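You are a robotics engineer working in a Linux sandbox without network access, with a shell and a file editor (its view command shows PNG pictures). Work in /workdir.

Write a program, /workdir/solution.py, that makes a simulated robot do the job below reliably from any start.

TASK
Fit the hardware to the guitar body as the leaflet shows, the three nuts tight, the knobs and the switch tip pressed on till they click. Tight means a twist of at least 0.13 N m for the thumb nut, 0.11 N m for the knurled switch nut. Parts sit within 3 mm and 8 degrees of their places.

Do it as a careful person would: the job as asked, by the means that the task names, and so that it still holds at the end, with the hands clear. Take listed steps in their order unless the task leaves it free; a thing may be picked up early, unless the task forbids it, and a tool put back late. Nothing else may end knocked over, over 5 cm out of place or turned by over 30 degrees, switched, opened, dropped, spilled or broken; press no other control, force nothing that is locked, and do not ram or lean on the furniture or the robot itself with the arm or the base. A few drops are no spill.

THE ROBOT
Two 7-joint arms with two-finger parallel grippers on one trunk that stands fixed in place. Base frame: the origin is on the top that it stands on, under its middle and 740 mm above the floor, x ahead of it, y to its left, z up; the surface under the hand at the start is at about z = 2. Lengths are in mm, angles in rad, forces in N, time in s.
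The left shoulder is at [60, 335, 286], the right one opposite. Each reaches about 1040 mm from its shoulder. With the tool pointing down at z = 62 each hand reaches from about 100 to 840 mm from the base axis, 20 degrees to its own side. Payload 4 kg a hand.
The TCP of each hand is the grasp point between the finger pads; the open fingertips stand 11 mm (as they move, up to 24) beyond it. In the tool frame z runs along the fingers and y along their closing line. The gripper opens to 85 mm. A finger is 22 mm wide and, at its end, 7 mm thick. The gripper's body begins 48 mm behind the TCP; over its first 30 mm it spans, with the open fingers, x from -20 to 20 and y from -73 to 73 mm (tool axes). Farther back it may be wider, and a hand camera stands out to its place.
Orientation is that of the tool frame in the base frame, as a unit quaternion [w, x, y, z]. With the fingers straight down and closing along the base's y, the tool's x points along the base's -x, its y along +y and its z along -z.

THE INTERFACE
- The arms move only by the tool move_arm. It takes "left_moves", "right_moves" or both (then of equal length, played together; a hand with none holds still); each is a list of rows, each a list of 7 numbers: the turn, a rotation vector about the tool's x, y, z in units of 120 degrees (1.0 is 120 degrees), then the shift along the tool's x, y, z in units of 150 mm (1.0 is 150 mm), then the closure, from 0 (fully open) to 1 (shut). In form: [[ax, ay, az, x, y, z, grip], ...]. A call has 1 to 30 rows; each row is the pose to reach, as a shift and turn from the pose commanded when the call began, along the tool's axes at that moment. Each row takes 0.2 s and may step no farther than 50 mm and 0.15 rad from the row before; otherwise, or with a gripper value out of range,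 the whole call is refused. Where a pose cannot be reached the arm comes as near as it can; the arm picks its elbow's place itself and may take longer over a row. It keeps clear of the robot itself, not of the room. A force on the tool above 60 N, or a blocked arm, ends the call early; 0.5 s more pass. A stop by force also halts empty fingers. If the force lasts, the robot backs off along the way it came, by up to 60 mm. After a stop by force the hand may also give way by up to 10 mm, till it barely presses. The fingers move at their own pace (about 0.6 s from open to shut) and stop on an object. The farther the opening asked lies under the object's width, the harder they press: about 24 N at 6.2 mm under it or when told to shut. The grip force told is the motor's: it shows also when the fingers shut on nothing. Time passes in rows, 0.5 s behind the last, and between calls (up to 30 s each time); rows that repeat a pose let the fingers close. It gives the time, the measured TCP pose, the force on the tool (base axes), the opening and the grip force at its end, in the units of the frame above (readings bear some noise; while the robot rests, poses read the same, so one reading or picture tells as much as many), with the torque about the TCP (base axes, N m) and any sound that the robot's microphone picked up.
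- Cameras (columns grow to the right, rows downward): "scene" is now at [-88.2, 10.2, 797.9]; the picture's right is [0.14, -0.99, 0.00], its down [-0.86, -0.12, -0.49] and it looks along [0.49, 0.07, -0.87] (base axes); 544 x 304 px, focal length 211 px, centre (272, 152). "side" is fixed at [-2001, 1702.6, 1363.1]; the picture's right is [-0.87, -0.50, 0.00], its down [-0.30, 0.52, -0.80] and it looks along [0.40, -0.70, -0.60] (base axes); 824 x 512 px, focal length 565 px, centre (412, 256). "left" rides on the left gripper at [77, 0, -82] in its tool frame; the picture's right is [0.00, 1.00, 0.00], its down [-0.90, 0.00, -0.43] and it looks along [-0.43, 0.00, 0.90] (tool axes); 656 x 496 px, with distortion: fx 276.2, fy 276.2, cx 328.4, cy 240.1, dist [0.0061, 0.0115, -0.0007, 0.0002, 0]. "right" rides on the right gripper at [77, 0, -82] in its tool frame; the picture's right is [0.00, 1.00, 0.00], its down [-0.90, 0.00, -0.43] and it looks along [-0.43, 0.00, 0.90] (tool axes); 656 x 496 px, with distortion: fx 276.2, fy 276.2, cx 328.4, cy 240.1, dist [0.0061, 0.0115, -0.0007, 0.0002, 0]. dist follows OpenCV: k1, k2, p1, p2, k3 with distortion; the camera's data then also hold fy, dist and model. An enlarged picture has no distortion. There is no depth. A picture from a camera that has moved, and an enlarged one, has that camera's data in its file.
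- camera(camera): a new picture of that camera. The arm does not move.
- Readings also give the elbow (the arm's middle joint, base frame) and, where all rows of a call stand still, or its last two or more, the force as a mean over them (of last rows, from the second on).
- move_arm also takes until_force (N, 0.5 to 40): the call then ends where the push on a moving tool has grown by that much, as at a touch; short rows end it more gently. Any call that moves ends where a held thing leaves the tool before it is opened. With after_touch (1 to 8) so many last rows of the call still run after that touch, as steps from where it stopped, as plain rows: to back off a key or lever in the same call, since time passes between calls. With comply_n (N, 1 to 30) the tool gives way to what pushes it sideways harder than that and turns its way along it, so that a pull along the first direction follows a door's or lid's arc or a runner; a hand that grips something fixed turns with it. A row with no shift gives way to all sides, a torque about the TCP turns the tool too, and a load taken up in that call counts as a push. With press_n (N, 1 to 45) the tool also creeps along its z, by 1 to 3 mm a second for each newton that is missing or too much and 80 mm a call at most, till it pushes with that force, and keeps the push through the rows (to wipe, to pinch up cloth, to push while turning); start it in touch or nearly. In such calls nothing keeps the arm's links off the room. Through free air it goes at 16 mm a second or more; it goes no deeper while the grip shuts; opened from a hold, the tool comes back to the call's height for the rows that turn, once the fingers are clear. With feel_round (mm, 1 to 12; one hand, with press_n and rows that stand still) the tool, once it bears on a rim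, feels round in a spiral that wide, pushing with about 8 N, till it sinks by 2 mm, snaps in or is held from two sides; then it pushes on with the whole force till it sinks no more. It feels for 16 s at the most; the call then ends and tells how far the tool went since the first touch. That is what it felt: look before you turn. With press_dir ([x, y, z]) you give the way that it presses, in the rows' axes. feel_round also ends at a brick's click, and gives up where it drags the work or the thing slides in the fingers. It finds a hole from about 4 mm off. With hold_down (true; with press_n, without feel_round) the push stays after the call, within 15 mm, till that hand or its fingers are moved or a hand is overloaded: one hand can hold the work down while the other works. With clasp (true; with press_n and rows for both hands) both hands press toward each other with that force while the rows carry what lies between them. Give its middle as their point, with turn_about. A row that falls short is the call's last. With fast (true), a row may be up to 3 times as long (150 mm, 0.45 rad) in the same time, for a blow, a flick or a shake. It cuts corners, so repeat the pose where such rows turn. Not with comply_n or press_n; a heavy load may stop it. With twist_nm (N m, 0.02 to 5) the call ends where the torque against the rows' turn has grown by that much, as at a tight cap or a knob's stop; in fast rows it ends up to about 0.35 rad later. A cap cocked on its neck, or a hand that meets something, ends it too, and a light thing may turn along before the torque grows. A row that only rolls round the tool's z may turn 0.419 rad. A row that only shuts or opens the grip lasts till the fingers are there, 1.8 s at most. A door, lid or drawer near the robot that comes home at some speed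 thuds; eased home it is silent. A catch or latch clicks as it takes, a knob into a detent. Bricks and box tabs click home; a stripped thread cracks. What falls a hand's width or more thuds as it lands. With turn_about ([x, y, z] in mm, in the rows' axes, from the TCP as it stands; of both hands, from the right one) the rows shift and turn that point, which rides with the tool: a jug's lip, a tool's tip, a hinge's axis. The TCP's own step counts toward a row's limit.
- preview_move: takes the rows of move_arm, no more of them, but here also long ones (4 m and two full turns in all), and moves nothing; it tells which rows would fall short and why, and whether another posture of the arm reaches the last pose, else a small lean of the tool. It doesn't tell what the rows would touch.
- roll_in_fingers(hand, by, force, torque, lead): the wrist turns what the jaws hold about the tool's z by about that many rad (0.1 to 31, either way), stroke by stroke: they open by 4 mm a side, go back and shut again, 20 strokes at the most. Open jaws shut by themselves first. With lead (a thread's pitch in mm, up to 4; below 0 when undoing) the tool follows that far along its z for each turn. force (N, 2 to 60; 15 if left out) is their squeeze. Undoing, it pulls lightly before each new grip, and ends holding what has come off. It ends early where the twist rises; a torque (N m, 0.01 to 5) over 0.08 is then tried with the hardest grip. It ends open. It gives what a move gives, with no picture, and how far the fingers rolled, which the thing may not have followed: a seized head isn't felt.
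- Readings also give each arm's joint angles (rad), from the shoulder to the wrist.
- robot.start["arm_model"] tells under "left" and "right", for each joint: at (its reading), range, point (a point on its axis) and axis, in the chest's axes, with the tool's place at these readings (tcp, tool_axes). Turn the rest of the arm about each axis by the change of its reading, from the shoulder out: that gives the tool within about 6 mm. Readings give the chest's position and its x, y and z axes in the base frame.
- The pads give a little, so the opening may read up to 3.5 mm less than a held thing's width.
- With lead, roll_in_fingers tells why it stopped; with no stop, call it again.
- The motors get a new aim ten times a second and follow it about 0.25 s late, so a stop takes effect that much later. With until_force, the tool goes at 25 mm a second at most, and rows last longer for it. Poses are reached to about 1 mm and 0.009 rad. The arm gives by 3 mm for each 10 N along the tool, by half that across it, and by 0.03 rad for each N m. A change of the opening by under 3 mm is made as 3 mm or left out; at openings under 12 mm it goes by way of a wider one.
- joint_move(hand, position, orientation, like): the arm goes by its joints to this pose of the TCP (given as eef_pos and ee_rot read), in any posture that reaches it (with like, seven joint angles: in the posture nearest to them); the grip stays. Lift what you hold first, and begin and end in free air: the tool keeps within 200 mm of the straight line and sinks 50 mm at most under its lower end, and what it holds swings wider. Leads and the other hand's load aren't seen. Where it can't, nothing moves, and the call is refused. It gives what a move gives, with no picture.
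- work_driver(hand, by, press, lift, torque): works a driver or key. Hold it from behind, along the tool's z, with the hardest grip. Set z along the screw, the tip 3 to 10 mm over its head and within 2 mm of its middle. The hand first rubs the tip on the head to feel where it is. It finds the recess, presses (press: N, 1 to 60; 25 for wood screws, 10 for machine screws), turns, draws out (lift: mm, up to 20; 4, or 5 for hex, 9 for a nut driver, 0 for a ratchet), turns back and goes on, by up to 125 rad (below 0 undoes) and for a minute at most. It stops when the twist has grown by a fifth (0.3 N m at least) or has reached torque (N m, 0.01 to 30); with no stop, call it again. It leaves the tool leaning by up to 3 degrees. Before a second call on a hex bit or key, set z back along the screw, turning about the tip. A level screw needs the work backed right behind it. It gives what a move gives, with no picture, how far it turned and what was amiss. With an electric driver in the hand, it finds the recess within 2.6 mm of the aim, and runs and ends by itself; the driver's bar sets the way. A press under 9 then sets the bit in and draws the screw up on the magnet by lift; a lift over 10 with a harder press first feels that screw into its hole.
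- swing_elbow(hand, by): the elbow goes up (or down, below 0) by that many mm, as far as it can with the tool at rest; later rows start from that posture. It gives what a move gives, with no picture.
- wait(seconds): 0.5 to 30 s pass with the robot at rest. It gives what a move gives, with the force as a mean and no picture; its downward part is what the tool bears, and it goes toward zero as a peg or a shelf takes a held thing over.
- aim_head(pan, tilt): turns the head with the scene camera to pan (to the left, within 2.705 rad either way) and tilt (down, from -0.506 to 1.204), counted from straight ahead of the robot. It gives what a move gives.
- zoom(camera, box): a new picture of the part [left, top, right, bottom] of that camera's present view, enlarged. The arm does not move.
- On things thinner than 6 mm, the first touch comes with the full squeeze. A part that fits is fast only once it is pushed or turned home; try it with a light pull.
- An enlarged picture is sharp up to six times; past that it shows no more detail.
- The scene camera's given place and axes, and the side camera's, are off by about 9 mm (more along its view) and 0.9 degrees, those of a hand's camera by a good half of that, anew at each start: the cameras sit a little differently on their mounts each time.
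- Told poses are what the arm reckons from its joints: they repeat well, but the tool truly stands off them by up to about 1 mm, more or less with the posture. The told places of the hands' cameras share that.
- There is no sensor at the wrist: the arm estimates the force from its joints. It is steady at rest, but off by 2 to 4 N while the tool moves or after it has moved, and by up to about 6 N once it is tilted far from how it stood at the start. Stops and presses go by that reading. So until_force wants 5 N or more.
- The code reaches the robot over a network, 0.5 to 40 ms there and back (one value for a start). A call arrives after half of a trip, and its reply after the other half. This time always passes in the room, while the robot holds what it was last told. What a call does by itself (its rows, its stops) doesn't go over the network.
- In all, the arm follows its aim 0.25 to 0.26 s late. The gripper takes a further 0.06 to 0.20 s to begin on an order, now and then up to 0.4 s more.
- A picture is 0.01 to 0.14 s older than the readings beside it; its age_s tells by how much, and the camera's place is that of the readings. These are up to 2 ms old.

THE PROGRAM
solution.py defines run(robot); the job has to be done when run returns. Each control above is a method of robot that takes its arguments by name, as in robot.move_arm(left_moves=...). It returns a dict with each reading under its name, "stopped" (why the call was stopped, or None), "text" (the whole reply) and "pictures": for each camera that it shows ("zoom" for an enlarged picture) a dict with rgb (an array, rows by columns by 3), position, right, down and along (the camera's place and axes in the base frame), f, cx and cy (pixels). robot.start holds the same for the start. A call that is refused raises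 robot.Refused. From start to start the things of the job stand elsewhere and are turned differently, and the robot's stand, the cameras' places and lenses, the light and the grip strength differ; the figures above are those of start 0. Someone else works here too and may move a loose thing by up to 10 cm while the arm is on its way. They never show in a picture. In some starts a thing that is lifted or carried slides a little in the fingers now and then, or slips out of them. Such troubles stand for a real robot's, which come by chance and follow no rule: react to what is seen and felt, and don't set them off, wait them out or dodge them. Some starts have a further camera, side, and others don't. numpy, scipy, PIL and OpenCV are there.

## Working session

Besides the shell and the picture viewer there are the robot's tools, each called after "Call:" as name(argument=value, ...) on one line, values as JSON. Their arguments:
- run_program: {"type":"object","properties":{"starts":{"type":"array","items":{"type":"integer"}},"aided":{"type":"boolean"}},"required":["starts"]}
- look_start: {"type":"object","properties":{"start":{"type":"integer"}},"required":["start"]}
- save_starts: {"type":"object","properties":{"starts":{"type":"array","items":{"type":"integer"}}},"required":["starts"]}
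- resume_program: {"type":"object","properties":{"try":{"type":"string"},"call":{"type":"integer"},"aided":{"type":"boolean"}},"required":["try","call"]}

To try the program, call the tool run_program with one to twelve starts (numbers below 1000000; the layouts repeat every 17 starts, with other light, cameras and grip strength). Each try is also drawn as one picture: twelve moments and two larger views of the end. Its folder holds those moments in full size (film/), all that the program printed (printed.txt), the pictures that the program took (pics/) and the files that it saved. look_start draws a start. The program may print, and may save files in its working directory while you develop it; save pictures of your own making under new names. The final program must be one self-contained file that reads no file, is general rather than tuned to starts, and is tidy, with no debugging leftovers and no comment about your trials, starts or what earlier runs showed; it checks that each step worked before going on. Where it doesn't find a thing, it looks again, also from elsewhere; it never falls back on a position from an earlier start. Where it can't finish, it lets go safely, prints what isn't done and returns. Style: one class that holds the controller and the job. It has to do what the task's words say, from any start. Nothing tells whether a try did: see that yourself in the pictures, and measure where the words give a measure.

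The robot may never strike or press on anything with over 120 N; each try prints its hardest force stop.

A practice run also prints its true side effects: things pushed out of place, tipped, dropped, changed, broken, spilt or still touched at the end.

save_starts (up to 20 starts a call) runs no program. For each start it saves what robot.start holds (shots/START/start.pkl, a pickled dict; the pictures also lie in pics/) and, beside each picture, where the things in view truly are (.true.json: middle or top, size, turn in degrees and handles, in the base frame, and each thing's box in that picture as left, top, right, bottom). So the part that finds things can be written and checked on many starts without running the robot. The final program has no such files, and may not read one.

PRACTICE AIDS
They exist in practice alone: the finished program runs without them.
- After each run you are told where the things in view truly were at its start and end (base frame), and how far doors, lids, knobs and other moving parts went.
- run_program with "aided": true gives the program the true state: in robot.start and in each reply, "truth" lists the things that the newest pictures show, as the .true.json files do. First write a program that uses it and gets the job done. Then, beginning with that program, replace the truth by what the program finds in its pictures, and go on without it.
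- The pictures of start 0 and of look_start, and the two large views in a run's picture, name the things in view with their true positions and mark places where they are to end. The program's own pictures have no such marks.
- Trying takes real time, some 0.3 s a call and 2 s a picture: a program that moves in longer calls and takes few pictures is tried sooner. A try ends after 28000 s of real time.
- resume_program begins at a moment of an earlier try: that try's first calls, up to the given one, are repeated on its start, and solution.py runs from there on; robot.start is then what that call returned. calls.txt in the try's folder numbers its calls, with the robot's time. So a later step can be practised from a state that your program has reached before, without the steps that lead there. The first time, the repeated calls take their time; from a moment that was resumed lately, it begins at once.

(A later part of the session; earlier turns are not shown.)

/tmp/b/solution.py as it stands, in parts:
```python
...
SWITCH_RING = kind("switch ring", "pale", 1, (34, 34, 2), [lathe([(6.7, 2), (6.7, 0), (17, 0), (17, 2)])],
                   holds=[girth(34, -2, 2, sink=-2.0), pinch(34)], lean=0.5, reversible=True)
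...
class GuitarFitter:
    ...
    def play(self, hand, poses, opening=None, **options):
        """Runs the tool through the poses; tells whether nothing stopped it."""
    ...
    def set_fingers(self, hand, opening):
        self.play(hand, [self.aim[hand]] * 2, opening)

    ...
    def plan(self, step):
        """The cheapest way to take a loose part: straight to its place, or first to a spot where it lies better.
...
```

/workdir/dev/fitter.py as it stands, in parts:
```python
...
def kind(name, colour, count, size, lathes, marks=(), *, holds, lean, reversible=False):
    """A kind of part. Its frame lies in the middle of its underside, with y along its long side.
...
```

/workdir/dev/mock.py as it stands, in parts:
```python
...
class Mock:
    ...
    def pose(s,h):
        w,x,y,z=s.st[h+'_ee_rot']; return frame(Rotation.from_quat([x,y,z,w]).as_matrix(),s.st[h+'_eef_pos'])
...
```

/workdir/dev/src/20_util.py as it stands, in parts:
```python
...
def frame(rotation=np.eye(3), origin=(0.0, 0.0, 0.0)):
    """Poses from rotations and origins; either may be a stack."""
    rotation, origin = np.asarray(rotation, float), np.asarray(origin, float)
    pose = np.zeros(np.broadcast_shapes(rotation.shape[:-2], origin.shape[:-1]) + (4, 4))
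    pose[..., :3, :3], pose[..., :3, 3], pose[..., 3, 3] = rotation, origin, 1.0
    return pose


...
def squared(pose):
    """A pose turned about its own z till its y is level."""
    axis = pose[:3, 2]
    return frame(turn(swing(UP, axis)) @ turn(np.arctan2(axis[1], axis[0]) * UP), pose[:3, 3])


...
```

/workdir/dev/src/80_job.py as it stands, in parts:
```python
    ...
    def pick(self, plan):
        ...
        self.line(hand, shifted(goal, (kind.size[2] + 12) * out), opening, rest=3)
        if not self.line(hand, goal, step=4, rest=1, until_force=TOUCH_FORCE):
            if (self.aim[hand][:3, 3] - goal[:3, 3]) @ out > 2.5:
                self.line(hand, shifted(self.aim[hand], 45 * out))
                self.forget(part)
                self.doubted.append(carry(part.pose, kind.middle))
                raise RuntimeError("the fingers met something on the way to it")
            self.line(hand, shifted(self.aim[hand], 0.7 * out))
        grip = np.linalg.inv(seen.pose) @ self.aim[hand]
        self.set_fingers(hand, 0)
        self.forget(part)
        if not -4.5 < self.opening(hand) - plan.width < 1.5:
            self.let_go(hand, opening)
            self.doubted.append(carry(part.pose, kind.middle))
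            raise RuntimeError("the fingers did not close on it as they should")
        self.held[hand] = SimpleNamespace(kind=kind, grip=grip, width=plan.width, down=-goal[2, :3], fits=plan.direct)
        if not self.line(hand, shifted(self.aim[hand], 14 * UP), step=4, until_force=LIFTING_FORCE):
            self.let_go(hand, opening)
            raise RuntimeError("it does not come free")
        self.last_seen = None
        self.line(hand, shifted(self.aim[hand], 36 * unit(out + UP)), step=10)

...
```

```bash
cd /workdir/dev; cat src/60_bench.py src/70_plans.py; cat flat.py
```

```text
    # ------------------------------------------------------------- the bench

    def overview(self):
        """Roughly where the body lies, as the head's camera sees it."""
        views = []
        for hand in HANDS:
            self.park(hand)
        for pan in (-0.7, 0.0, 0.7):
            self.robot.aim_head(pan=pan, tilt=1.0)
            views.append(view_of(self.robot.camera(camera="scene")["pictures"]["scene"]))
        ahead = (np.abs(self.places[..., 0] - 350) < 250) & (np.abs(self.places[..., 1]) < 850)
        return self.match_body(views, ahead, 15)[:3, 3]

    @staticmethod
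    def match_body(views, allowed, degrees):
        contrast, pose = best_match(chart(views, BODY_HEIGHT)["teal"], outline_points(BODY_OUTLINE),
                                    np.radians(np.arange(0, 360, degrees)), 20, allowed)
        if contrast < 0.2:
            raise RuntimeError("the body is not to be seen")
        return shifted(pose, BODY_HEIGHT * UP)

    @staticmethod
    def match_leaflet(paper, allowed):
        """The leaflet's pose, from the strip along its foot that has paper on it and none before it."""
        front = np.clip(paper - np.roll(cv2.blur(paper, (1, 7)), 11, axis=0), 0, 1)
        strip = grid(np.arange(0, 14, 2), np.arange(-LEAFLET_HALF_WIDTH, LEAFLET_HALF_WIDTH + 1, 2), [0])
        contrast, pose = best_match(front, strip, np.radians(np.arange(-10, 11)), 14, allowed)
        if contrast < 0.3:
            raise RuntimeError("the leaflet is not to be seen")
        return pose

    def survey(self, middle):
        """Pictures from high up that cover the bench on both sides of a point."""
        views, wish = [], UP + 0.12 * min(self.setbacks, 3) * unit(self.random.normal(size=3) * [1, 1, 0])
        for row, offset in enumerate(range(-500, 501, 200)):
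            for x in (500, 215) if row % 2 else (215, 500):
                views += self.views_of(np.array([x, middle[1] + offset, 10.0]), 175, 400, [wish])
        for view in views:
            self.woods[view.hand] += filter(None, [wood_of(view, 0.4)])
        return views

    def distances(self, point):
        return np.linalg.norm(self.places[..., :2] - point[:2], axis=2)

    def find_bench(self):
        """Finds the body, the leaflet, the boards and the loose parts; the leaflet's first place marks the station."""
        middle = self.overview() if self.body is None else self.station - [180, 0, 0]
        views = self.survey(middle)
        body = self.match_body(views, self.distances(middle) < 260, 4)
        maps = chart(views, 16.0)
        beside = ~area(carry(body, BODY_OUTLINE), MAP_CELL)
        behind = beside & (self.distances(body[:3, 3]) < 480) & (self.places[..., 0] > body[0, 3] + 100)
        self.leaflet = self.match_leaflet(maps["paper"], behind)
        if self.station is None:
            self.station = self.leaflet[:3, 3]
        self.body, self.boards, self.loose, self.bumps = body, [], [], []
        self.map_bench(maps)
        self.draw_heights()
        closer = self.find_boards(maps["brown"], beside & self.work_area)
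        self.measure_body(body, views)
        self.take_stock(views + closer, 8)

    def map_bench(self, maps):
        """Marks out where parts may lie, and how high the leaflet, the wall and the things of other jobs stand."""
        behind, along, _ = np.moveaxis(within(self.leaflet, self.places), -1, 0)
        depth, aside, _ = np.moveaxis(self.places - self.station, -1, 0)
        leaflet = (behind > -6) & (np.abs(along) < LEAFLET_HALF_WIDTH + 8)
        outside = np.abs(aside) > WORK_HALF_WIDTH
        self.marked = cv2.morphologyEx(maps["sharp"], cv2.MORPH_OPEN, np.ones((3, 3), np.uint8)) > 0.45
        self.clutter = np.select(
            [depth > WALL_DISTANCE, leaflet, (np.abs(aside) > WORK_HALF_WIDTH + 120) & (depth > -25),
             outside & (~maps["seen"] | grown(maps["foreign"] > 0.6, 2)), outside & grown(maps["sharp"] > 0.45, 2)],
            [2000, LEAFLET_HEIGHT * ramp(behind, -6, LEAFLET_HALF_DEPTH - 6) + 5, LEAFLET_HEIGHT, CLUTTER_HEIGHT, 25])
        self.work_area = (np.abs(aside) < WORK_HALF_WIDTH + 25) & (depth < WALL_DISTANCE - 30) & ~leaflet
        self.work_area &= (aside < WORK_HALF_WIDTH) & (self.places[..., 0] > 30) & (self.column_distance > 60)

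    def find_boards(self, brown, allowed):
        """Finds the two boards that parts lie on by their colour; returns the closer views they are measured in."""
        closer, footprint = [], outline_points(BOARD_CORNERS)
        for _ in range(2):
            contrast, guess = best_match(brown, footprint, np.radians(range(-30, 31, 3)), 12, allowed)
            if contrast < 0.15:
                break
            allowed = allowed & (self.distances(guess[:3, 3]) > 200)
            views = self.views_of(guess[:3, 3] + BOARD_SIZE[2] * UP, 175, 320, [UP + [0.25, 0, 0], UP - [0.25, 0, 0]])
            self.boards.append(find_board(views, guess))
            closer += views
        self.draw_heights()
        return closer

    def measure_body(self, body, views, hands=HANDS):
        """Refines a rough pose of the body, first in the views that it was found in, then in close-ups."""
        edges, across = body_edges(self.done, np.zeros(3), 200), np.arange(-14, 15, 2)
        body = fit(views, body, edges, np.zeros(3), [5, 5, 1, 1e-4, 1e-4, 0.03], [6, 4, 2.5, 1.5, 1])
        views = [view for x in (-65, 85) for view in self.stereo(carry(body, [x, 0, 0]), 115, hands)]
        edges = body_edges(self.done, np.zeros(3), 200)
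        body = search(views, body @ frame(turn(np.radians(range(-5, 6))[:, None] * UP)), grid(across, across, [0]),
                      edges, np.zeros(3), 2.0)[0]
        body = fit(views, body, edges, np.zeros(3), [3, 3, 2, 1e-4, 1e-4, 0.02], [3, 2, 1.2, 0.7, 0.5])
        if np.divide(*edge_support(views, body, edges, 0.5)) < 0.4:
            raise RuntimeError("the body is not where it seemed to be")
        self.body = body
        self.draw_heights()

    def track_body(self, hand):
        """Finds and measures the body again, since it may have been pushed."""
        views = self.views_of(carry(self.body, [20, 0, 0]), 280, 420, [UP], [hand])
        self.measure_body(self.match_body(views, self.distances(self.body[:3, 3]) < 160, 4), views, [hand])

    # ----------------------------------------------------------- loose parts

    def sure_parts(self):
        return [part for part in self.loose if part.share > SURELY]

    def missing(self, kind):
        return kind.count - sum(thing.kind is kind for thing in self.sure_parts() + self.done)

    def take_stock(self, views, misses):
        """Examines the likeliest spots in the views till each kind is complete or too many showed nothing."""
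        levels = cv2.erode(np.minimum(self.tight[::MAP_CELL, ::MAP_CELL], self.body[2, 3]), disc(12))
        maps = chart(views, cv2.GaussianBlur(cv2.dilate(levels, disc(12)), (0, 0), 3) + 9)
        body = area(carry(self.body, BODY_OUTLINE), MAP_CELL)
        maps["dark"] *= np.where(grown(body, 11) & grown(~body, 5), 0.3, 1).astype(np.float32)
        fixed = [carry(self.body @ place, solid.rims[0]) for solid, place in SOCKETS]
        fixed += [carry(self.body @ step.home, step.kind.skin) for step in self.done]
        for kind in KINDS:
            glare = 0.8 if kind is HUMBUCKER else 0.3
            layer = sum(maps[name] * (1 if name == kind.colour else glare) for name in PART_COLOURS)
            yaws = [0] if kind.round else np.radians(np.arange(0, 180, 12))
            tried, failures = np.zeros(MAP_SHAPE, bool), 0
            while self.missing(kind) > 0 and failures < misses:
                known = covered(np.vstack(fixed + [carry(part.pose, part.kind.skin) for part in self.sure_parts()]), 5)
                contrast, guess = best_match(layer * ~known, kind.skin, yaws, 8, self.work_area & ~known & ~tried)
                if contrast < 0.12:
                    break
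                tried |= covered(carry(guess, np.vstack([share * kind.skin for share in (0, 0.3, 0.6, 1)])), 5)
                failures += self.examine(guess[:3, 3], kind, 12 + kind.radius / 4) is None

    def floors(self, point, kind):
        """The heights at which a part near the point may rest."""
        body = area(carry(self.body, BODY_OUTLINE))[cells(point + grid([-1, 0, 1], [-1, 0, 1], [0]) * kind.radius)]
        levels = list(self.body[2, 3] + np.arange(-14, 22, 7)) if body.any() else []
        return levels + ([] if body.all() else [0, BOARD_SIZE[2] - 0.5] + [PEG_SHOULDER] * (kind is SWITCH_RING))

    def examine(self, point, kind, doubt):
        """Measures the part within the doubt of a point, likely one of this kind, and notes it among the loose."""
        rivals = [other for other in KINDS if (other.colour, other.round) == (kind.colour, kind.round)]
        point = np.array([*point[:2], np.median(self.floors(point, kind)) + 6])
        radius = max(other.radius for other in rivals) + doubt + 6
        views = self.views_of(point, radius, 185, [UP + [0, 0.3, 0], UP - [0, 0.3, 0]])
        if len(views) < 2:
            return None
        part = find_pose(views, kind, point, self.floors(point, kind), doubt)
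        if part.share < 0.65:
            part = likeliest([part] + [find_pose(views, other, point, self.floors(point, other), doubt)
                                       for other in rivals if other is not kind])
        if part.share > PERHAPS and (part.share < SURELY or part.pose[2, 2] < 0.75):
            point, axis = carry(part.pose, part.kind.middle), part.pose[:3, 2] * (-1 if kind.round else 1)
            wish = UP + 0.7 * unit(axis * [1, 1, 0] + [1e-3, 0, 0])
            views += self.views_of(point, part.kind.radius + 14, 185, [wish], [views[0].hand])
            part = find_pose(views, part.kind, point, [carry(part.pose, part.kind.hull)[:, 2].min()], 6)
        if part.share < PROBABLY or (kind.round and not has_colour(views, part.kind, part.pose)):
            return None
        behind, along, _ = within(self.leaflet, carry(part.pose, part.kind.middle))
        return None if behind > -3 and abs(along) < LEAFLET_HALF_WIDTH else self.note(part)

    def note(self, part):
        """Adds a part to the loose ones, in place of any that was thought to lie there."""
        middle = carry(part.pose, part.kind.middle)
        if part.kind.round:
            part.pose = squared(part.pose)
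        part.share -= 0.12 * sum(np.linalg.norm(middle - point) < 8 for point in self.doubted)
        if part.kind is SWITCH_RING and abs(middle[2] - PEG_SHOULDER) < 4:
            self.bumps.append(grid(np.arange(-6, 7), np.arange(-6, 7), [PEG_HEIGHT]) + middle * [1, 1, 0])
        self.loose = [other for other in self.loose
                      if np.linalg.norm(carry(other.pose, other.kind.middle) - middle) > 8] + [part]
        around = covered(carry(part.pose, part.kind.skin), 14)
        self.marked = self.marked & ~around
        outside = np.abs(self.places[..., 1] - self.station[1]) > WORK_HALF_WIDTH
        self.clutter[around & outside & (self.clutter <= CLUTTER_HEIGHT)] = 0
        self.draw_heights()
        return part

    def forget(self, part):
        self.loose = [other for other in self.loose if other is not part]
        self.last_seen = part.pose[:3, 3]
        self.draw_heights()

    def loose_parts(self, kind):
        """The known loose parts of a kind; if there is none, it is sought, first near where one was last."""
        def known():
            return [part for part in self.loose if part.kind is kind]

        if self.last_seen is not None:
            point, self.last_seen = self.last_seen * [1, 1, 0] + 15 * UP, None
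            self.take_stock(self.views_of(point, 150, 330, [UP + [0.25, 0, 0], UP - [0.25, 0, 0]]), 3)
        if not known() or (self.setbacks % 3 == 2 and all(part.share < SURELY for part in known())):
            self.take_stock(self.survey(self.station), 8)
        if not known():
            self.find_bench()
        if not known():
            raise RuntimeError("it is nowhere to be seen")
        return known()

    # ----------------------------------------------------------------- plans

    def picking(self, hand, part, hold):
        """For each grip of a hold, the cheapest way to take a part by it: the cost, the tool's pose and the gap."""
        poses = (part.pose @ part.kind.spins)[None] @ hold.grips[:, None]
        skin = carry(part.pose, part.kind.skin)
        sunk = np.clip(self.tight[cells(skin)].min() - skin[:, 2].min(), 0, 1.5) + hold.sink
        cost = 0.7 * tilt_of(poses) + tilt_of(poses) ** 2 + 3 * poses[..., 2, 1] ** 2
        cost += self.setbacks * self.random.random(poses.shape[1])
        cost[(tilt_of(poses) > 1.1) | (np.abs(poses[..., 2, 1]) > 0.65)] = np.inf
        cost[np.isfinite(cost)] += self.strain(hand, poses[np.isfinite(cost)])
        extra, gaps = np.full(cost.shape, np.inf), np.zeros(cost.shape)
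        for gap, price in reversed(GRIP_GAPS):
            gap = min(gap, (FULL_OPENING - hold.width) / 2)
            free = np.isfinite(cost) & (np.isfinite(extra) | (gaps == 0).all())
            for distance in (0, 25):
                free[free] = self.clearance(shifted(poses[free], distance * way_out(poses[free]) + sunk * UP),
                                            hold.width, gap) > 0
            extra[free], gaps[free] = price, gap
        free = np.isfinite(extra)
        extra[free] += 0.6 * (height_over(self.wide, poses[free], finger_points(hold.width, 4)) < 0)
        best = np.arange(len(poses)), (cost + extra).argmin(1)
        return (cost + extra)[best], poses[best], gaps[best]

    def fitting(self, hand, step, width, grips, slack=0.0):
        """For each grip, the cheapest way to fit the part from it: the cost, the spin and the height of release."""
        poses = (self.body @ step.home @ step.kind.spins)[None] @ grips[:, None]
        cost = (1 + self.setbacks) * (1.5 * tilt_of(poses) + 1.5 * tilt_of(poses) ** 2)
        cost[tilt_of(poses) > (0.01 if step.twist else 1.15)] = np.inf
        if step.twist:
            cost[np.hypot(*grips[:, :2, 3].T) > 1.5] = np.inf
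        cost[np.isfinite(cost)] += self.strain(hand, poses[np.isfinite(cost)])
        lift = np.zeros(cost.shape)
        lift[np.isfinite(cost)] = -self.clearance(poses[np.isfinite(cost)], width, RELEASE_GAP)
        cost[lift > step.drop + slack + 0.2 * self.setbacks] = np.inf
        lift = np.maximum(0, lift)
        cost += 0.2 * lift
        if step.twist:
            cost = ndimage.maximum_filter1d(cost, 5, axis=1, mode="wrap")
        best = np.arange(len(poses)), cost.argmin(1)
        return cost[best], step.kind.spins[best[1]], lift[best]

    def free_spots(self, kind):
        """Some level spots on the bench and the boards with room round them for a part."""
        heights = self.tight[::MAP_CELL, ::MAP_CELL]
        uneven = (cv2.morphologyEx(heights, cv2.MORPH_GRADIENT, disc(1)) > 1) | (heights > 20) | ~self.work_area
        radius = max(38, kind.radius + 12) / MAP_CELL
        free = ~grown(uneven, radius)
        unmarked = free & ~grown(self.marked, radius / 2)
        chosen = (unmarked if unmarked.sum() > 2000 else free)[::8, ::8]
        return self.random.permutation((self.places + heights[..., None] * UP)[::8, ::8][chosen])[:100]

    def resting(self, hand, step, width, grip, spots):
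        """The cheapest way to set a part down on a spot and later take it on from there: the cost and the tool's pose.

        A round part that lies on its side will be taken at a slant, with the wrist toward its top.
        """
        rest, target = rests(step.kind, width, grip[None])[1][0], (self.body @ step.home)[:3, 3]
        top = (rest @ np.linalg.inv(grip))[:3, 2]
        lying = step.kind.round and abs(top[2]) < 0.5
        retake = frame(turn(np.arctan2(-top[1], -top[0]) * UP) @ turn([0, -0.9 * lying, 0]) @ TOOL_DOWN, 20 * UP)
        floors = frame(headings(12)[:, None], spots)
        later = np.min([self.strain(other, floors @ retake)
                        + self.strain(other, frame(headings(12) @ retake[:3, :3], target)).min() for other in HANDS], 0)
        room = height_over(self.wide, (floors @ retake).reshape(-1, 4, 4), hand_points(width + 12))
        later += 8 * (room.reshape(later.shape) < HAND_ROOM + 3)
        poses = floors @ rest
        cost = self.strain(hand, poses) + np.minimum(later if lying else later.min(0), 12)
        cost += 0.002 * np.linalg.norm(spots - target, axis=1)
        for distance in (0, 25, 45):
            able = np.isfinite(cost)
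            room = self.clearance(shifted(poses[able], 2 * UP + distance * way_out(poses[able])), width, RELEASE_GAP)
            cost[able] += np.where(room > -0.5, 0, np.inf)
        best = np.unravel_index(cost.argmin(), cost.shape)
        return cost[best], poses[best]

    def plan(self, step):
        """The cheapest way to take a loose part: straight to its place, or first to a spot where it lies better.

        There is none if things leave no room for the fingers.
        """
        plans, takes = [], []
        for part in self.loose_parts(step.kind):
            self.draw_heights(without=part)
            for hand, hold in product(HANDS, step.kind.holds):
                cost, poses, gaps = self.picking(hand, part, hold)
                able = np.isfinite(cost)
                if able.any():
                    takes.append(SimpleNamespace(part=part, hand=hand, width=hold.width, grips=hold.grips[able],
                                                 cost=(cost + hold.cost)[able] + 8 * (part.share < SURELY),
                                                 poses=poses[able], gaps=gaps[able]))
                    cost = takes[-1].cost + self.fitting(hand, step, hold.width, takes[-1].grips)[0]
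                    plans.append((cost.min() + 0.3 * self.parked[hand], takes[-1], cost.argmin(), True))
        self.draw_heights()
        detour = 3 + 2 * self.detours
        if min((plan[0] for plan in plans), default=np.inf) > detour + 2:
            spots = self.free_spots(step.kind)
            for take in takes:
                cost, poses = rests(step.kind, take.width, take.grips)
                cost += detour + take.cost
                order = np.argsort(cost)
                for index in order[np.sort(np.unique(tilt_of(poses[order]) // 0.15, return_index=True)[1])[:6]]:
                    plans.append((cost[index] + self.resting(take.hand, step, take.width, take.grips[index], spots)[0],
                                  take, index, False))
        cost, take, index, direct = min(plans, key=lambda plan: plan[0], default=(np.inf, None, 0, False))
        if not np.isfinite(cost):
            return None
        return SimpleNamespace(part=take.part, hand=take.hand, width=take.width, pose=take.poses[index],
                               gap=take.gaps[index], direct=direct, cost=cost)

    def opening_for(self, skin):
        """The shift that takes a part, given by the points of its skin, farthest into the open on its level."""
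        level = (np.abs(self.tight[::MAP_CELL, ::MAP_CELL] - skin[:, 2].min()) < 4) & self.work_area
        level &= self.column_distance > 130
        room = MAP_CELL * (ndimage.distance_transform_edt(level) - ndimage.distance_transform_edt(~level))
        shifts = (headings(16)[:, None, :, 0] * [[15], [25], [40], [60]]).reshape(-1, 3)
        path = skin[::5] + np.linspace(0, 1, 7)[:, None, None, None] * shifts[:, None]
        room = room[cells(path, MAP_CELL)].min(2)
        merit = np.minimum(room[-1], 20) - 0.1 * np.linalg.norm(shifts, axis=1) + 3 * (room.min(0) - room[0])
        return shifts[np.argmax(merit + 2 * self.setbacks * self.random.random(len(shifts)))]

    def touching(self, point, opening=0.0, shift=np.zeros(3), slack=0.0):
        """The hand and its pose with the fingertips at a point, or up to the slack over it, free to make a shift."""
        lean_x, lean_y, roll, x, y = grid(*[[0, -0.22, 0.22, -0.45, 0.45]] * 2, np.arange(48) * np.pi / 24,
                                          [0, -4, 4, -7.5, 7.5], [0, -3.5, 3.5]).T
        poses = frame(turn(np.c_[lean_x, lean_y, 0 * x]) @ turn(roll[:, None] * UP) @ TOOL_DOWN, point)
        lowest = np.clip(-30 * poses[:, 2, :2], -4, 4)
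        poses = poses @ frame(origin=np.c_[np.c_[x, y] - lowest, 0 * x - fingertip(opening)])
        lift = np.zeros(len(poses))
        for share in (0, 0.5, 1):
            able = lift <= slack
            lift[able] = np.maximum(lift[able], -self.clearance(shifted(poses[able], share * shift), opening, 0))
        poses = shifted(poses, lift[:, None] * UP)
        cost = np.array([0.5 * np.linalg.norm(rotvec(poses @ np.linalg.inv(self.aim[hand])), axis=1)
                         + self.strain(hand, poses) + 0.7 * self.parked[hand] for hand in HANDS])
        cost += np.where(lift <= slack, lift, np.inf) + 6 * tilt_of(poses) + 0.3 * np.abs(x) + 0.6 * np.abs(y)
        if not np.isfinite(cost.min()):
            raise RuntimeError("there is no room for the fingers")
        hand, index = np.unravel_index(cost.argmin(), cost.shape)
        return HANDS[hand], poses[index]

def run(robot):
    S=pickle.load(open('/workdir/shots/0/start.pkl','rb')) if 0 else START
    R=Rec(robot); R.start={**S,**{k:v for k,v in robot.start.items() if k!='pictures'}}
    f=GuitarFitter(R); f.mount=dict(OLD['mount']); f.body=OLD['body']; f.boards=OLD['boards']; f.leaflet=OLD['leaflet']; f.station=f.leaflet[:3,3]
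    z=np.zeros(MAP_SHAPE,np.float32); f.map_bench(dict(sharp=z,foreign=z,seen=z==0)); f.closure['left']=1-46/85; f.parked['right']=True
    f.bumps=[grid(range(175,245),range(-335,-255),[48]),grid(range(312,410),range(-287,-233),[28])]; f.draw_heights()
    f.line('left',shifted(f.aim['left'],50*UP),rest=3); f.last_seen=np.array([314.,-328,18])
    STEPS[:]=[STEPS[4]]; f.prepare=lambda:True
    _m=GuitarFitter.missing
    GuitarFitter.missing=lambda f,kind: _m(f,kind) if kind is SWITCH_RING else 0
    _i=GuitarFitter.insert; n=[0]
    def insert(f,hand,step):
        if n[0]>=1: return _i(f,hand,step)
        p=carry(f.body,[50,-70,0]); n[0]+=1
        goal=frame(origin=p+8*UP)@frame(headings(12))@f.held[hand].grip; goal=goal[f.strain(hand,goal).argmin()]
        f.travel(hand,goal); f.last_seen=p; f.let_go(hand,50); f.setbacks=-1
        raise RuntimeError('laid down for practice')
    GuitarFitter.insert=insert
    global ATTEMPTS; ATTEMPTS=4
    try: f.run()
    except Exception: print(traceback.format_exc()[-600:])
import zlib,base64
START,OLD=pickle.loads(zlib.decompress(base64.b64decode(b'eJzt1XtwVNUZAPCEBBDHimKrYm2LjDrxUVQoGh/DXaF2KRFoQSqKGBOyYaMhicluTKx2mPLurIr1UlBa66OW0hGdPqBILRu1Ig61Cq0UB6cixfEtYKuWKqU3uxsMCgz/tZ35/f7I3HO+75z7nXvvt5leumBV76Kcm8OyTJ+q5mmV0xprEvVh57C0PlGbyl31qEqFk8OyeHbFlkt7fv+o8niw/tsDzvnjw6fEs69cPap8cGs6Hnxw7qlnrmoZFA+enHdexZolO6KZH1bfu/ypP8ZjpTP3jLj47rMTmZ7NVQ1TE51bde7WcVjjV28/be78eKxwkcjNFi9c8+GGlo3xWOEiceDc4N6XHilfPK4ousWw7VevPSJ1kNyOom/1P3rk7nviscLFAXKjKpsa6xpSXVXGxuQfUDyWuid/0XFNnzsjd+U2iI3u6Aq/X9spXlSQD1+1pRBOP/iHyDPxWN34IZ3y4cQxuUEU/lkhr70ml5cPp79SWFQ/o5DXVt5t8xsfyRUSbfONwuobFnUPryzMJr5eyLs2lg8nMqVVbXUtXWfsKvnji+yObofIrnj+2Z8/c/fMeLD9pQtrrjzxwX3PGKw/e/Vn3i67JR4suiP16LXf+Vc8eOe5Y5aefvaEfHjLE0+/s+7DY+PBG6ueOmrdaZXx7JPXXBx9JE/lw28sf3FN8Nl+8ezLV5W99/htV8WzK7/55qwvrhyXD7/cuOFL7267Lcr78+6/r7jkvnh2SOfWg6vypZ1+7tY3Txzx5b2zH1eeyPRqqa+rSeROOS8vkSlJTWkK809nRf59ffx0vllYmemTamysr6xqS+x9Ql27xrMXFG4YFO6cL2Pv7N68Q60yHXVF3dRkrtGSPXNHfuG9GQ9ceOul8WBt08pns2sui2f/fMGSxatePDzqqUVPbf1ubGU8eGjI9p0LSgZHM0/8+v1jmwfHYyWTH11ad0JrItn7f7u/kkd9srM69t9ZY4/If/wdqXf211lX5PsoCnd9/HV/6tZZ1xR6o6PlsK7O2tRt9fUvFMI147s667Fu925dV9j88jMLHdh2Tvfw04XVlw8obH5dS/7eiWT/AzZVsE9TvRDc9PbtyZZ48PbUe3b1uW7VvsfLrhnbWrlp2YPx7K/OfODGtvqB8ez2a199vvbZ4fnwtl2bBz73yjXx4LXjHvvdA0f/KPoihuY2zIdf3XnxgEkdJ0S/z0d+q/T4O6Lf5+Uby2dfMeq9fPiVk/YMGvnakmh178qov/4eD7p/rsGnPte9lSeSA7t1U/Lk/NNYW3h9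e5/G+NwLq00kT/1U/8SqR2/YufSjT/TP3tmuvGC//RPsp3/SmSOnJBMtqQFNjS11qbrGhvy/qtzrj17R9K6nH7v+r/miMoc11U1JpZuj7t7331xxbRhljci9yEyPKW3RKDU7tyYatUejhpJ8rKR5anWYObYhPa2pfVDllMbmxKBp6fpUXVVzc1V7mDmisjkxpbGhJdWcnpIK7wgzPXOZYaZ3Q00+5Y6womhWOKK4OpwTjgvLKopH7ygePb9HRfGcMHlFpmdNqr0p0bmwR/qccN7cfE5JpvimcMyYMaP2RHJ/KopSYfW84UUflBYBAAAAAAAAAAAAAAAAAAAAAAAAAAAAAAAAAAAAAAAAAAAAAAAAAAAAAAAAAAAAAAAAAAAAAAAAAAAAAAAAAAAAAAAAAAAAAAAAAAAAAAAAAAAAAAAAAAAAAAAAAAAAAAAAAAAAAAAAAAAAAAAAAAAAAAAAAAAAAAAAAAAAAAAAAAAAAAAAAAAAAAAAAAAAAAAAAAAAAAAAAAAAAAAAAAAAAAAAAAAAAAAAAAAAAAAAAAAAAAAAAAAAAAAAAAAAAAAAAAAAAAAAAAAAAAAAAAAAAAAAAAAAAAAAAAAAAAAAAAAAAAAAAAAAAAAAAAAAAAAAAAAAAAAAAAAAAAAAAAAAAAAAAAAAAAAAAAAAAAAAAAAAAAAAAAAAAAAAAAAAAAAAAAAAAAAAAAAAAAAAAAAAAAAAAAAAAAAAAABwaBZcXrgIU2F1OtOzuW5qMhXeHJYlx8Vj148Y0inTY0pbGI+lZtd2ikbt0aihJBdLTkhOTE6qKJoVJifPCceFZRXFo3cUj57fo6J4TphMzBte9EHpf/WAAAAAAAAAAAAAAAAAAAAAAAAAAAAAAAAAAAAAAAAAAAAAAAAAAAAAAAAAAAAAAAAAAAAAAAAAAAAAAAAAAAAAAAAAAAAAAAAAAAAAAAAAAAAAAAAAAAAAAAAAAAAAAAAAAAAAAAAAAAAAAAAAAAAAAAAAAAAAAAAAAAAAAAAAAAAAAAAAAAAAAAAAAAAAAAAAAAAAAAAAAAAAAAAAAAAAAAAAAAAAAAAAAAAAAAAAAAAAAAAAAAAAAAAAAAAAAAAAAAAAAAAAAAAAAAAAAAAAAAAAAAAAAAAAAAAAAAAAAAAAAAAAAAAAAAAAAAAAAAAAAAAAAAAAAAAAAAAAAAAAAAAAAAAAAAAAAAAAAAAAAAAAAAAAAAAAAAAAAAAAAAAAAAAAAAAAAAAAAAAAAAAAAAAAAAAAAAAAAAAA/08WnFGavwhTYXU6nb45LMuUVjfWtIfJiclJFUWzwuTkOeG4sKyiuKK0onR2mKzO9KgtD+fNzc+WZIovCseMGTNqTyT3p6Io2mneiOmtP/3H630WXhksnvjPi3bv2R6s7bXwwbGtvx824ZINc07d0BpLtU68IJrPXtp23OmHR3nlr1etT7/dP7tu3OffrWo4P/Zm9aSFv4nGxeunbl30hSdWH3ll5e490T5bz+979GsPfy128HPtCDoPlOk5rTHdkApzp6pP1KYOeKqboopHnZh8+PRd7dkdM24/avKut7Jn9Fp64ZrTNmfLT9m06lefuyw2/M6/bE1HFfy2b/nQJ/vNzKZi9w85J9UWPNRx3sqHBn6mI7Nt0NBTFs7IvnrbyKG/LNucnb9++pXVu94K/vrOzrNmjpzQcWgVN9dNTR68zrPS02qbXg2CuWNf+tz8jW9lt05avviLv9ucbdv17Z09toyP/WJs9ZLvRXWOWvtQx4JbU0Fz2+7HxvabkV0dlgwe/4Pijorz7z/hqp/MCrZd1PHSA49uzr784XnpMza+Faxp/2jZscdfdkh1pjO9qhurmmtawslh2cGK/Xf/xRM+iop5MXHX0/3vuzrIFP/2xuX1M1b3G9Da7+T0DbFHrp7UOZ9dvHRRLu+N4TuX9t2zadiynw8Z90zfdGzuwrEDb3tz5rChLcuue/zfm1b/6dboK4jyNq6o3PaT1vdXH0qxB6tv5KIb3u287/jPt6x8/N1JwZcO//HJO7aUZhfVHXPtoO/eEEslZt0SzWcvmfe3XN60m19fXbTwuWHTj2mqOXdJS8eys4Z8+PzLpUHx5Sc1HjnmudW7dt6eq2/i8GdnruvbK3so9SUyvesTVbX1iYO/964l+91py/TYJ7fed1z2ifiB8g5eanp2OOg/MUWSrQ==')))
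```

```bash
cd /workdir/dev; python3 - <<'E'
import re
p='src/80_job.py'; s=open(p).read()
s=s.replace("""        grip = np.linalg.inv(seen.pose) @ self.aim[hand]
        self.set_fingers(hand, 0)
""","""        grip = np.linalg.inv(seen.pose) @ self.aim[hand]
        if kind is SWITCH_RING:
            # Fingers that arrive at full speed ride over so thin an edge.
            self.play(hand, [self.aim[hand]] * 3, plan.width + 2)
        self.set_fingers(hand, 0)
""")
open(p,'w').write(s)
E
grep -n "def squared" -A12 src/*.py; ls /workdir/runs | tail -3; cat /workdir/runs/034*/printed.txt | head -40; tail -40 /workdir/solution.py | cut -c1-200 | head -60
```

```text
src/20_util.py:59:def squared(pose):
src/20_util.py-60-    """A pose turned about its own z till its y is level."""
src/20_util.py-61-    axis = pose[:3, 2]
src/20_util.py-62-    return frame(turn(swing(UP, axis)) @ turn(np.arctan2(axis[1], axis[0]) * UP), pose[:3, 3])
src/20_util.py-63-
src/20_util.py-64-
src/20_util.py-65-def wrap(angle):
src/20_util.py-66-    return (angle + np.pi) % (2 * np.pi) - np.pi
src/20_util.py-67-
src/20_util.py-68-
src/20_util.py-69-def ramp(values, low, high):
src/20_util.py-70-    return np.clip((values - low) / (high - low), 0, 1)
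src/20_util.py-71-
032_start374
033_start374
034_start374
level [ 0.00103397  0.00171196 -0.        ]
30 0 0 (0,) yz-0.000 | z45.4 Fz5.0 w0.0 g19.9  | z49.8 Fz0.0 w0.0 g24.6 STOP no [[321.0, -326.0, 19.0]]
30 3 0 (0,) yz-0.002 | z43.6 Fz4.3 w31.7 g29.2  | z50.1 Fz0.0 w31.7 g29.6  HELD [[320.0, -327.0, 19.0]]
30 -3 0 (0,) yz-0.002 | z43.8 Fz4.6 w31.7 g29.0  | z49.7 Fz0.6 w31.7 g29.5  HELD [[323.0, -325.0, 19.0]]
30 3 0 (36, 0) yz-0.002 | z43.6 Fz5.4 w31.7 g29.3  | z49.6 Fz-0.4 w31.7 g29.6  HELD [[321.0, -326.0, 19.0]]
30 -3 0 (36, 0) yz-0.002 | z43.4 Fz5.3 w31.7 g29.7  | z50.2 Fz0.1 w31.7 g29.1  HELD [[325.0, -325.0, 19.0]]
30 0 0.02 (0,) yz-0.020 | z45.6 Fz6.6 w0.0 g19.9  | z49.9 Fz0.1 w0.0 g24.4 STOP no [[334.0, -321.0, 19.0]]
30 0 -0.02 (0,) yz0.011 | z43.7 Fz6.5 w31.2 g29.1  | z49.6 Fz1.2 w31.2 g29.5  HELD [[335.0, -320.0, 19.0]]
30 0 0.02 (36, 0) yz-0.021 | z43.8 Fz5.1 w31.2 g29.2  | z49.7 Fz0.5 w31.2 g29.8  HELD [[335.0, -320.0, 19.0]]
30 0 -0.02 (36, 0) yz0.015 | z43.6 Fz6.5 w31.2 g29.8  | z49.8 Fz2.5 w31.2 g29.8  HELD [[336.0, -320.0, 19.0]]
30 0 0.02 (36, 31) yz-0.021 | z43.6 Fz3.3 w31.7 g1.5  | z49.6 Fz-0.1 w31.2 g0.1  no [[337.0, -319.0, 19.0]]
30 0 -0.02 (36, 31) yz0.013 | z43.5 Fz5.0 w31.7 g1.7  | z49.8 Fz-0.3 w31.2 g0.3  no [[338.0, -319.0, 19.0]]
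20 2 0.01 (36, 31) yz-0.012 | z43.3 Fz3.6 w31.2 g1.7  | z49.6 Fz0.9 w31.2 g0.6  no [[337.0, -320.0, 19.0]]
20 -2 -0.01 (36, 31) yz0.001 | z43.2 Fz8.7 w31.7 g2.9  | z49.4 Fz0.0 w31.2 g1.3  no [[339.0, -319.0, 19.0]]
40 2 0.01 (36, 31) yz-0.010 | z43.0 Fz7.4 w31.2 g2.0  | z47.9 Fz0.2 w31.2 g1.7  no [[338.0, -321.0, 19.0]]
import numpy as np
from scipy.spatial.transform import Rotation as R
def run(robot):
    def T(rv=(0,0,0),p=(0,0,0)):
        m=np.eye(4); m[:3,:3]=R.from_rotvec(rv).as_matrix(); m[:3,3]=p; return m
    w,x,y,z=robot.start['left_ee_rot']; A=R.from_quat([x,y,z,w]).as_matrix()
    cur=[np.eye(4)]; off=np.zeros(3)
    def mv(P,w,n=2,**k):
        D=np.linalg.inv(cur[0])@P; rv=R.from_matrix(D[:3,:3]).as_rotvec(); m=max(1,int(np.ceil(np.linalg.norm(rv)/.12)),int(np.linalg.norm(D[:3,3])/40)+1)
        rows=[[*(rv*s/np.radians(120)),*(D[:3,3]*s/150),1-w/85] for s in list(np.arange(1,m+1)/m)+[1]*(n-1)]
        r=robot.move_arm(left_moves=rows,**k); cur[0]=P; return r
    def s(r): return f"z{r['left_eef_pos'][2]} Fz{r['left_force'][2]} w{r['left_grip_width']} g{r['left_grasp_force']} {'STOP' if r['stopped'] else ''}"
    def pose(tilt,x,depth):
        # the pad's corner lies depth under the floor and x short of the ring's middle
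        return T(p=off+(-np.sign(tilt)*x,0,20.9+depth))@T((0,np.radians(tilt),0))@T(p=(11*np.sign(tilt),0,-23.7))
    up=lambda P,d:T(p=(0,0,-d))@P
    lev=R.from_rotvec(np.cross([0,0,1],A.T@[0,0,-1])).as_rotvec(); print('level',lev)
    for tilt,y,roll,depth,ws in ((30,0,0,2,(0,)),(30,3,0,2,(0,)),(30,-3,0,2,(0,)),(30,3,0,2,(36,0)),(30,-3,0,2,(36,0)),(30,0,.02,2,(0,)),(30,0,-.02,2,(0,)),(30,0,.02,2,(36,0)),(30,0,-.02,2,(36,0)),(30
        P=T(p=off+(0,y,20.9+depth))@T(lev)@T((roll,0,0))@T((0,np.radians(tilt),0))@T(p=(10,0,-23.7)); mv(up(P,8),46,3); r=mv(P,46,4); a=s(r)
        q=r['left_ee_rot']; yz=R.from_quat([*q[1:],q[0]]).as_matrix()[2,1]
        b=[s(mv(P,w,2)) for w in ws][-1]; w=ws[-1]; c=mv(up(P,9),w,4)
        held=c['left_grasp_force']>2 and c['left_grip_width']>28
        if held: mv(up(P,3),w,3); mv(up(P,3),46,2)
        else: mv(up(P,9),46,2)
        mv(up(P,9),46,2)
        t=[x['centre'] for x in robot.zoom(camera='left',box=[150,200,500,490]).get('truth') or [] if x['name']=='switch ring']
        print(tilt,y,roll,ws,'yz%.3f'%yz,'|',b,'|',s(c),'HELD' if held else 'no',t)
        if t: off=A.T@((np.array(t[0])-[313,-328.7,19])*[1,1,0]); off[2]=0
```

```bash
cd /workdir/dev; python3 - <<'E'
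p='src/60_bench.py'; s=open(p).read()
s=s.replace("""        if part.kind.round:
            part.pose = squared(part.pose)
""","""        if part.kind is SWITCH_RING and part.pose[2, 2] > 0.998:
            part.pose = frame(origin=middle - part.kind.middle)
        elif part.kind.round:
            part.pose = squared(part.pose)
""")
open(p,'w').write(s)
E
grep -n "reversible" src/*.py | head; export OMP_NUM_THREADS=1 OPENBLAS_NUM_THREADS=1; ./build.sh logged.py flat.py; (timeout 280 python3 mock.py 6 > /tmp/mock6.txt 2>&1 &)
```

```text
src/26_parts.py:36:def kind(name, colour, count, size, lathes, marks=(), *, holds, lean, reversible=False):
src/26_parts.py:40:    A reversible part has two faces that are alike.
src/26_parts.py:54:                           reversible=reversible, sketches={})
src/26_parts.py:85:                          faces(1, 9.5, (-8, 40.2, 0), (8, 40.2, 8))], lean=0.5, reversible=True)
src/26_parts.py:87:                   holds=[girth(34, -2, 2, sink=-2.0), pinch(34)], lean=0.5, reversible=True)
src/29b_pose.py:19:        angles = [(yaw, tilt, 0) for tilt in range(0, 91 if kind.reversible else 181, 15)
src/29b_pose.py:23:        if not kind.reversible:
```

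Call:
resume_program(try="028_start374", call=189, aided=true)

```text
start 374: the program ran to its end; ended at 578 s after 97 calls; force stops 0; side effects: none; picture: runs/035_start374/film.png
truly, at the start (base frame, mm): guitar body middle [365.0, 7.0, 37.0], turned -90.0 degrees; humbucker middle [565.0, -281.0, 13.0], turned 40.0 degrees; pickup ring middle [361.0, -260.0, 22.0], turned -179.0 degrees; humbucker middle [208.0, -295.0, 26.0], turned 55.0 degrees; pickup ring middle [446.0, -422.0, 15.0], turned 22.0 degrees; bridge post middle [362.0, 259.0, 20.0], turned -51.0 degrees; bridge middle [164.0, 357.0, 7.0], turned -163.0 degrees; tailpiece middle [282.0, 469.0, 7.0], turned 136.0 degrees; switch ring middle [483.0, -279.0, 27.0], turned -90.0 degrees; black volume knob middle [293.0, 346.0, 27.0], turned -16.0 degrees; cream tone knob middle [565.0, 312.0, 9.0], turned 156.0 degrees; black volume knob middle [413.0, 245.0, 10.0], turned 122.0 degrees; cream tone knob middle [253.0, 335.0, 27.0], turned 21.0 degrees; switch tip middle [452.0, -235.0, 6.0], turned 78.0 degrees; knob board middle [375.0, 335.0, 9.0], turned -90.0 degrees; guitar leaflet middle [634.0, 10.0, 133.0], turned -90.0 degrees
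truly, at the end (base frame, mm): guitar body middle [365.0, 7.0, 37.0], turned -90.0 degrees; humbucker middle [565.0, -281.0, 13.0], turned 40.0 degrees; pickup ring middle [361.0, -260.0, 22.0], turned -180.0 degrees; humbucker middle [208.0, -295.0, 26.0], turned 55.0 degrees; pickup ring middle [446.0, -422.0, 15.0], turned 22.0 degrees; bridge middle [164.0, 357.0, 7.0], turned -163.0 degrees; tailpiece middle [282.0, 469.0, 7.0], turned 136.0 degrees; switch ring middle [298.0, -26.0, 47.0], turned -84.0 degrees; thumb nut middle [155.0, 195.0, 6.0], turned -21.0 degrees; black volume knob middle [293.0, 346.0, 27.0], turned -16.0 degrees; thumb nut middle [182.0, 128.0, 6.0], turned -76.0 degrees; black volume knob middle [413.0, 245.0, 10.0], turned 122.0 degrees; cream tone knob middle [253.0, 335.0, 27.0], turned 21.0 degrees; knurled switch nut middle [216.0, -409.0, 4.0], turned -21.0 degrees; switch tip middle [452.0, -235.0, 6.0], turned 78.0 degrees; valve shield middle [287.0, 616.0, 56.0], turned -90.0 degrees
switch ring: the fingers did not close on it as they should
switch ring: the fingers did not close on it as they should
switch ring: the fingers met something on the way to it
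switch ring: laid down for practice
Not fitted: switch ring
```

```bash
cd /workdir/dev; cat ../runs/035_start374/printed.txt | cut -c1-220 | head -80; ls ../runs/035_start374; cat /tmp/mock6.txt | tail -5
```

```text
switch ring: the fingers did not close on it as they should
switch ring: the fingers did not close on it as they should
switch ring: the fingers met something on the way to it
switch ring: laid down for practice
Not fitted: switch ring
calls.txt
film
film.png
log.txt
pics
printed.txt
solution.py
pick tailpiece [532. 354.  10.] T84 left w14 direct=False cost15 tilt11 strain0.1
pick knurled switch nut [ 543. -162.    1.] T1 right w18.6 direct=False cost4 tilt1 strain0.1
pick thumb nut [369. 351.   0.] T1 left w17.8 direct=False cost6 tilt1 strain0.7
pick switch tip [ 505. -330.    4.] T88 left w11.4 direct=True cost8 tilt28 strain0.7
All parts are fitted.
```

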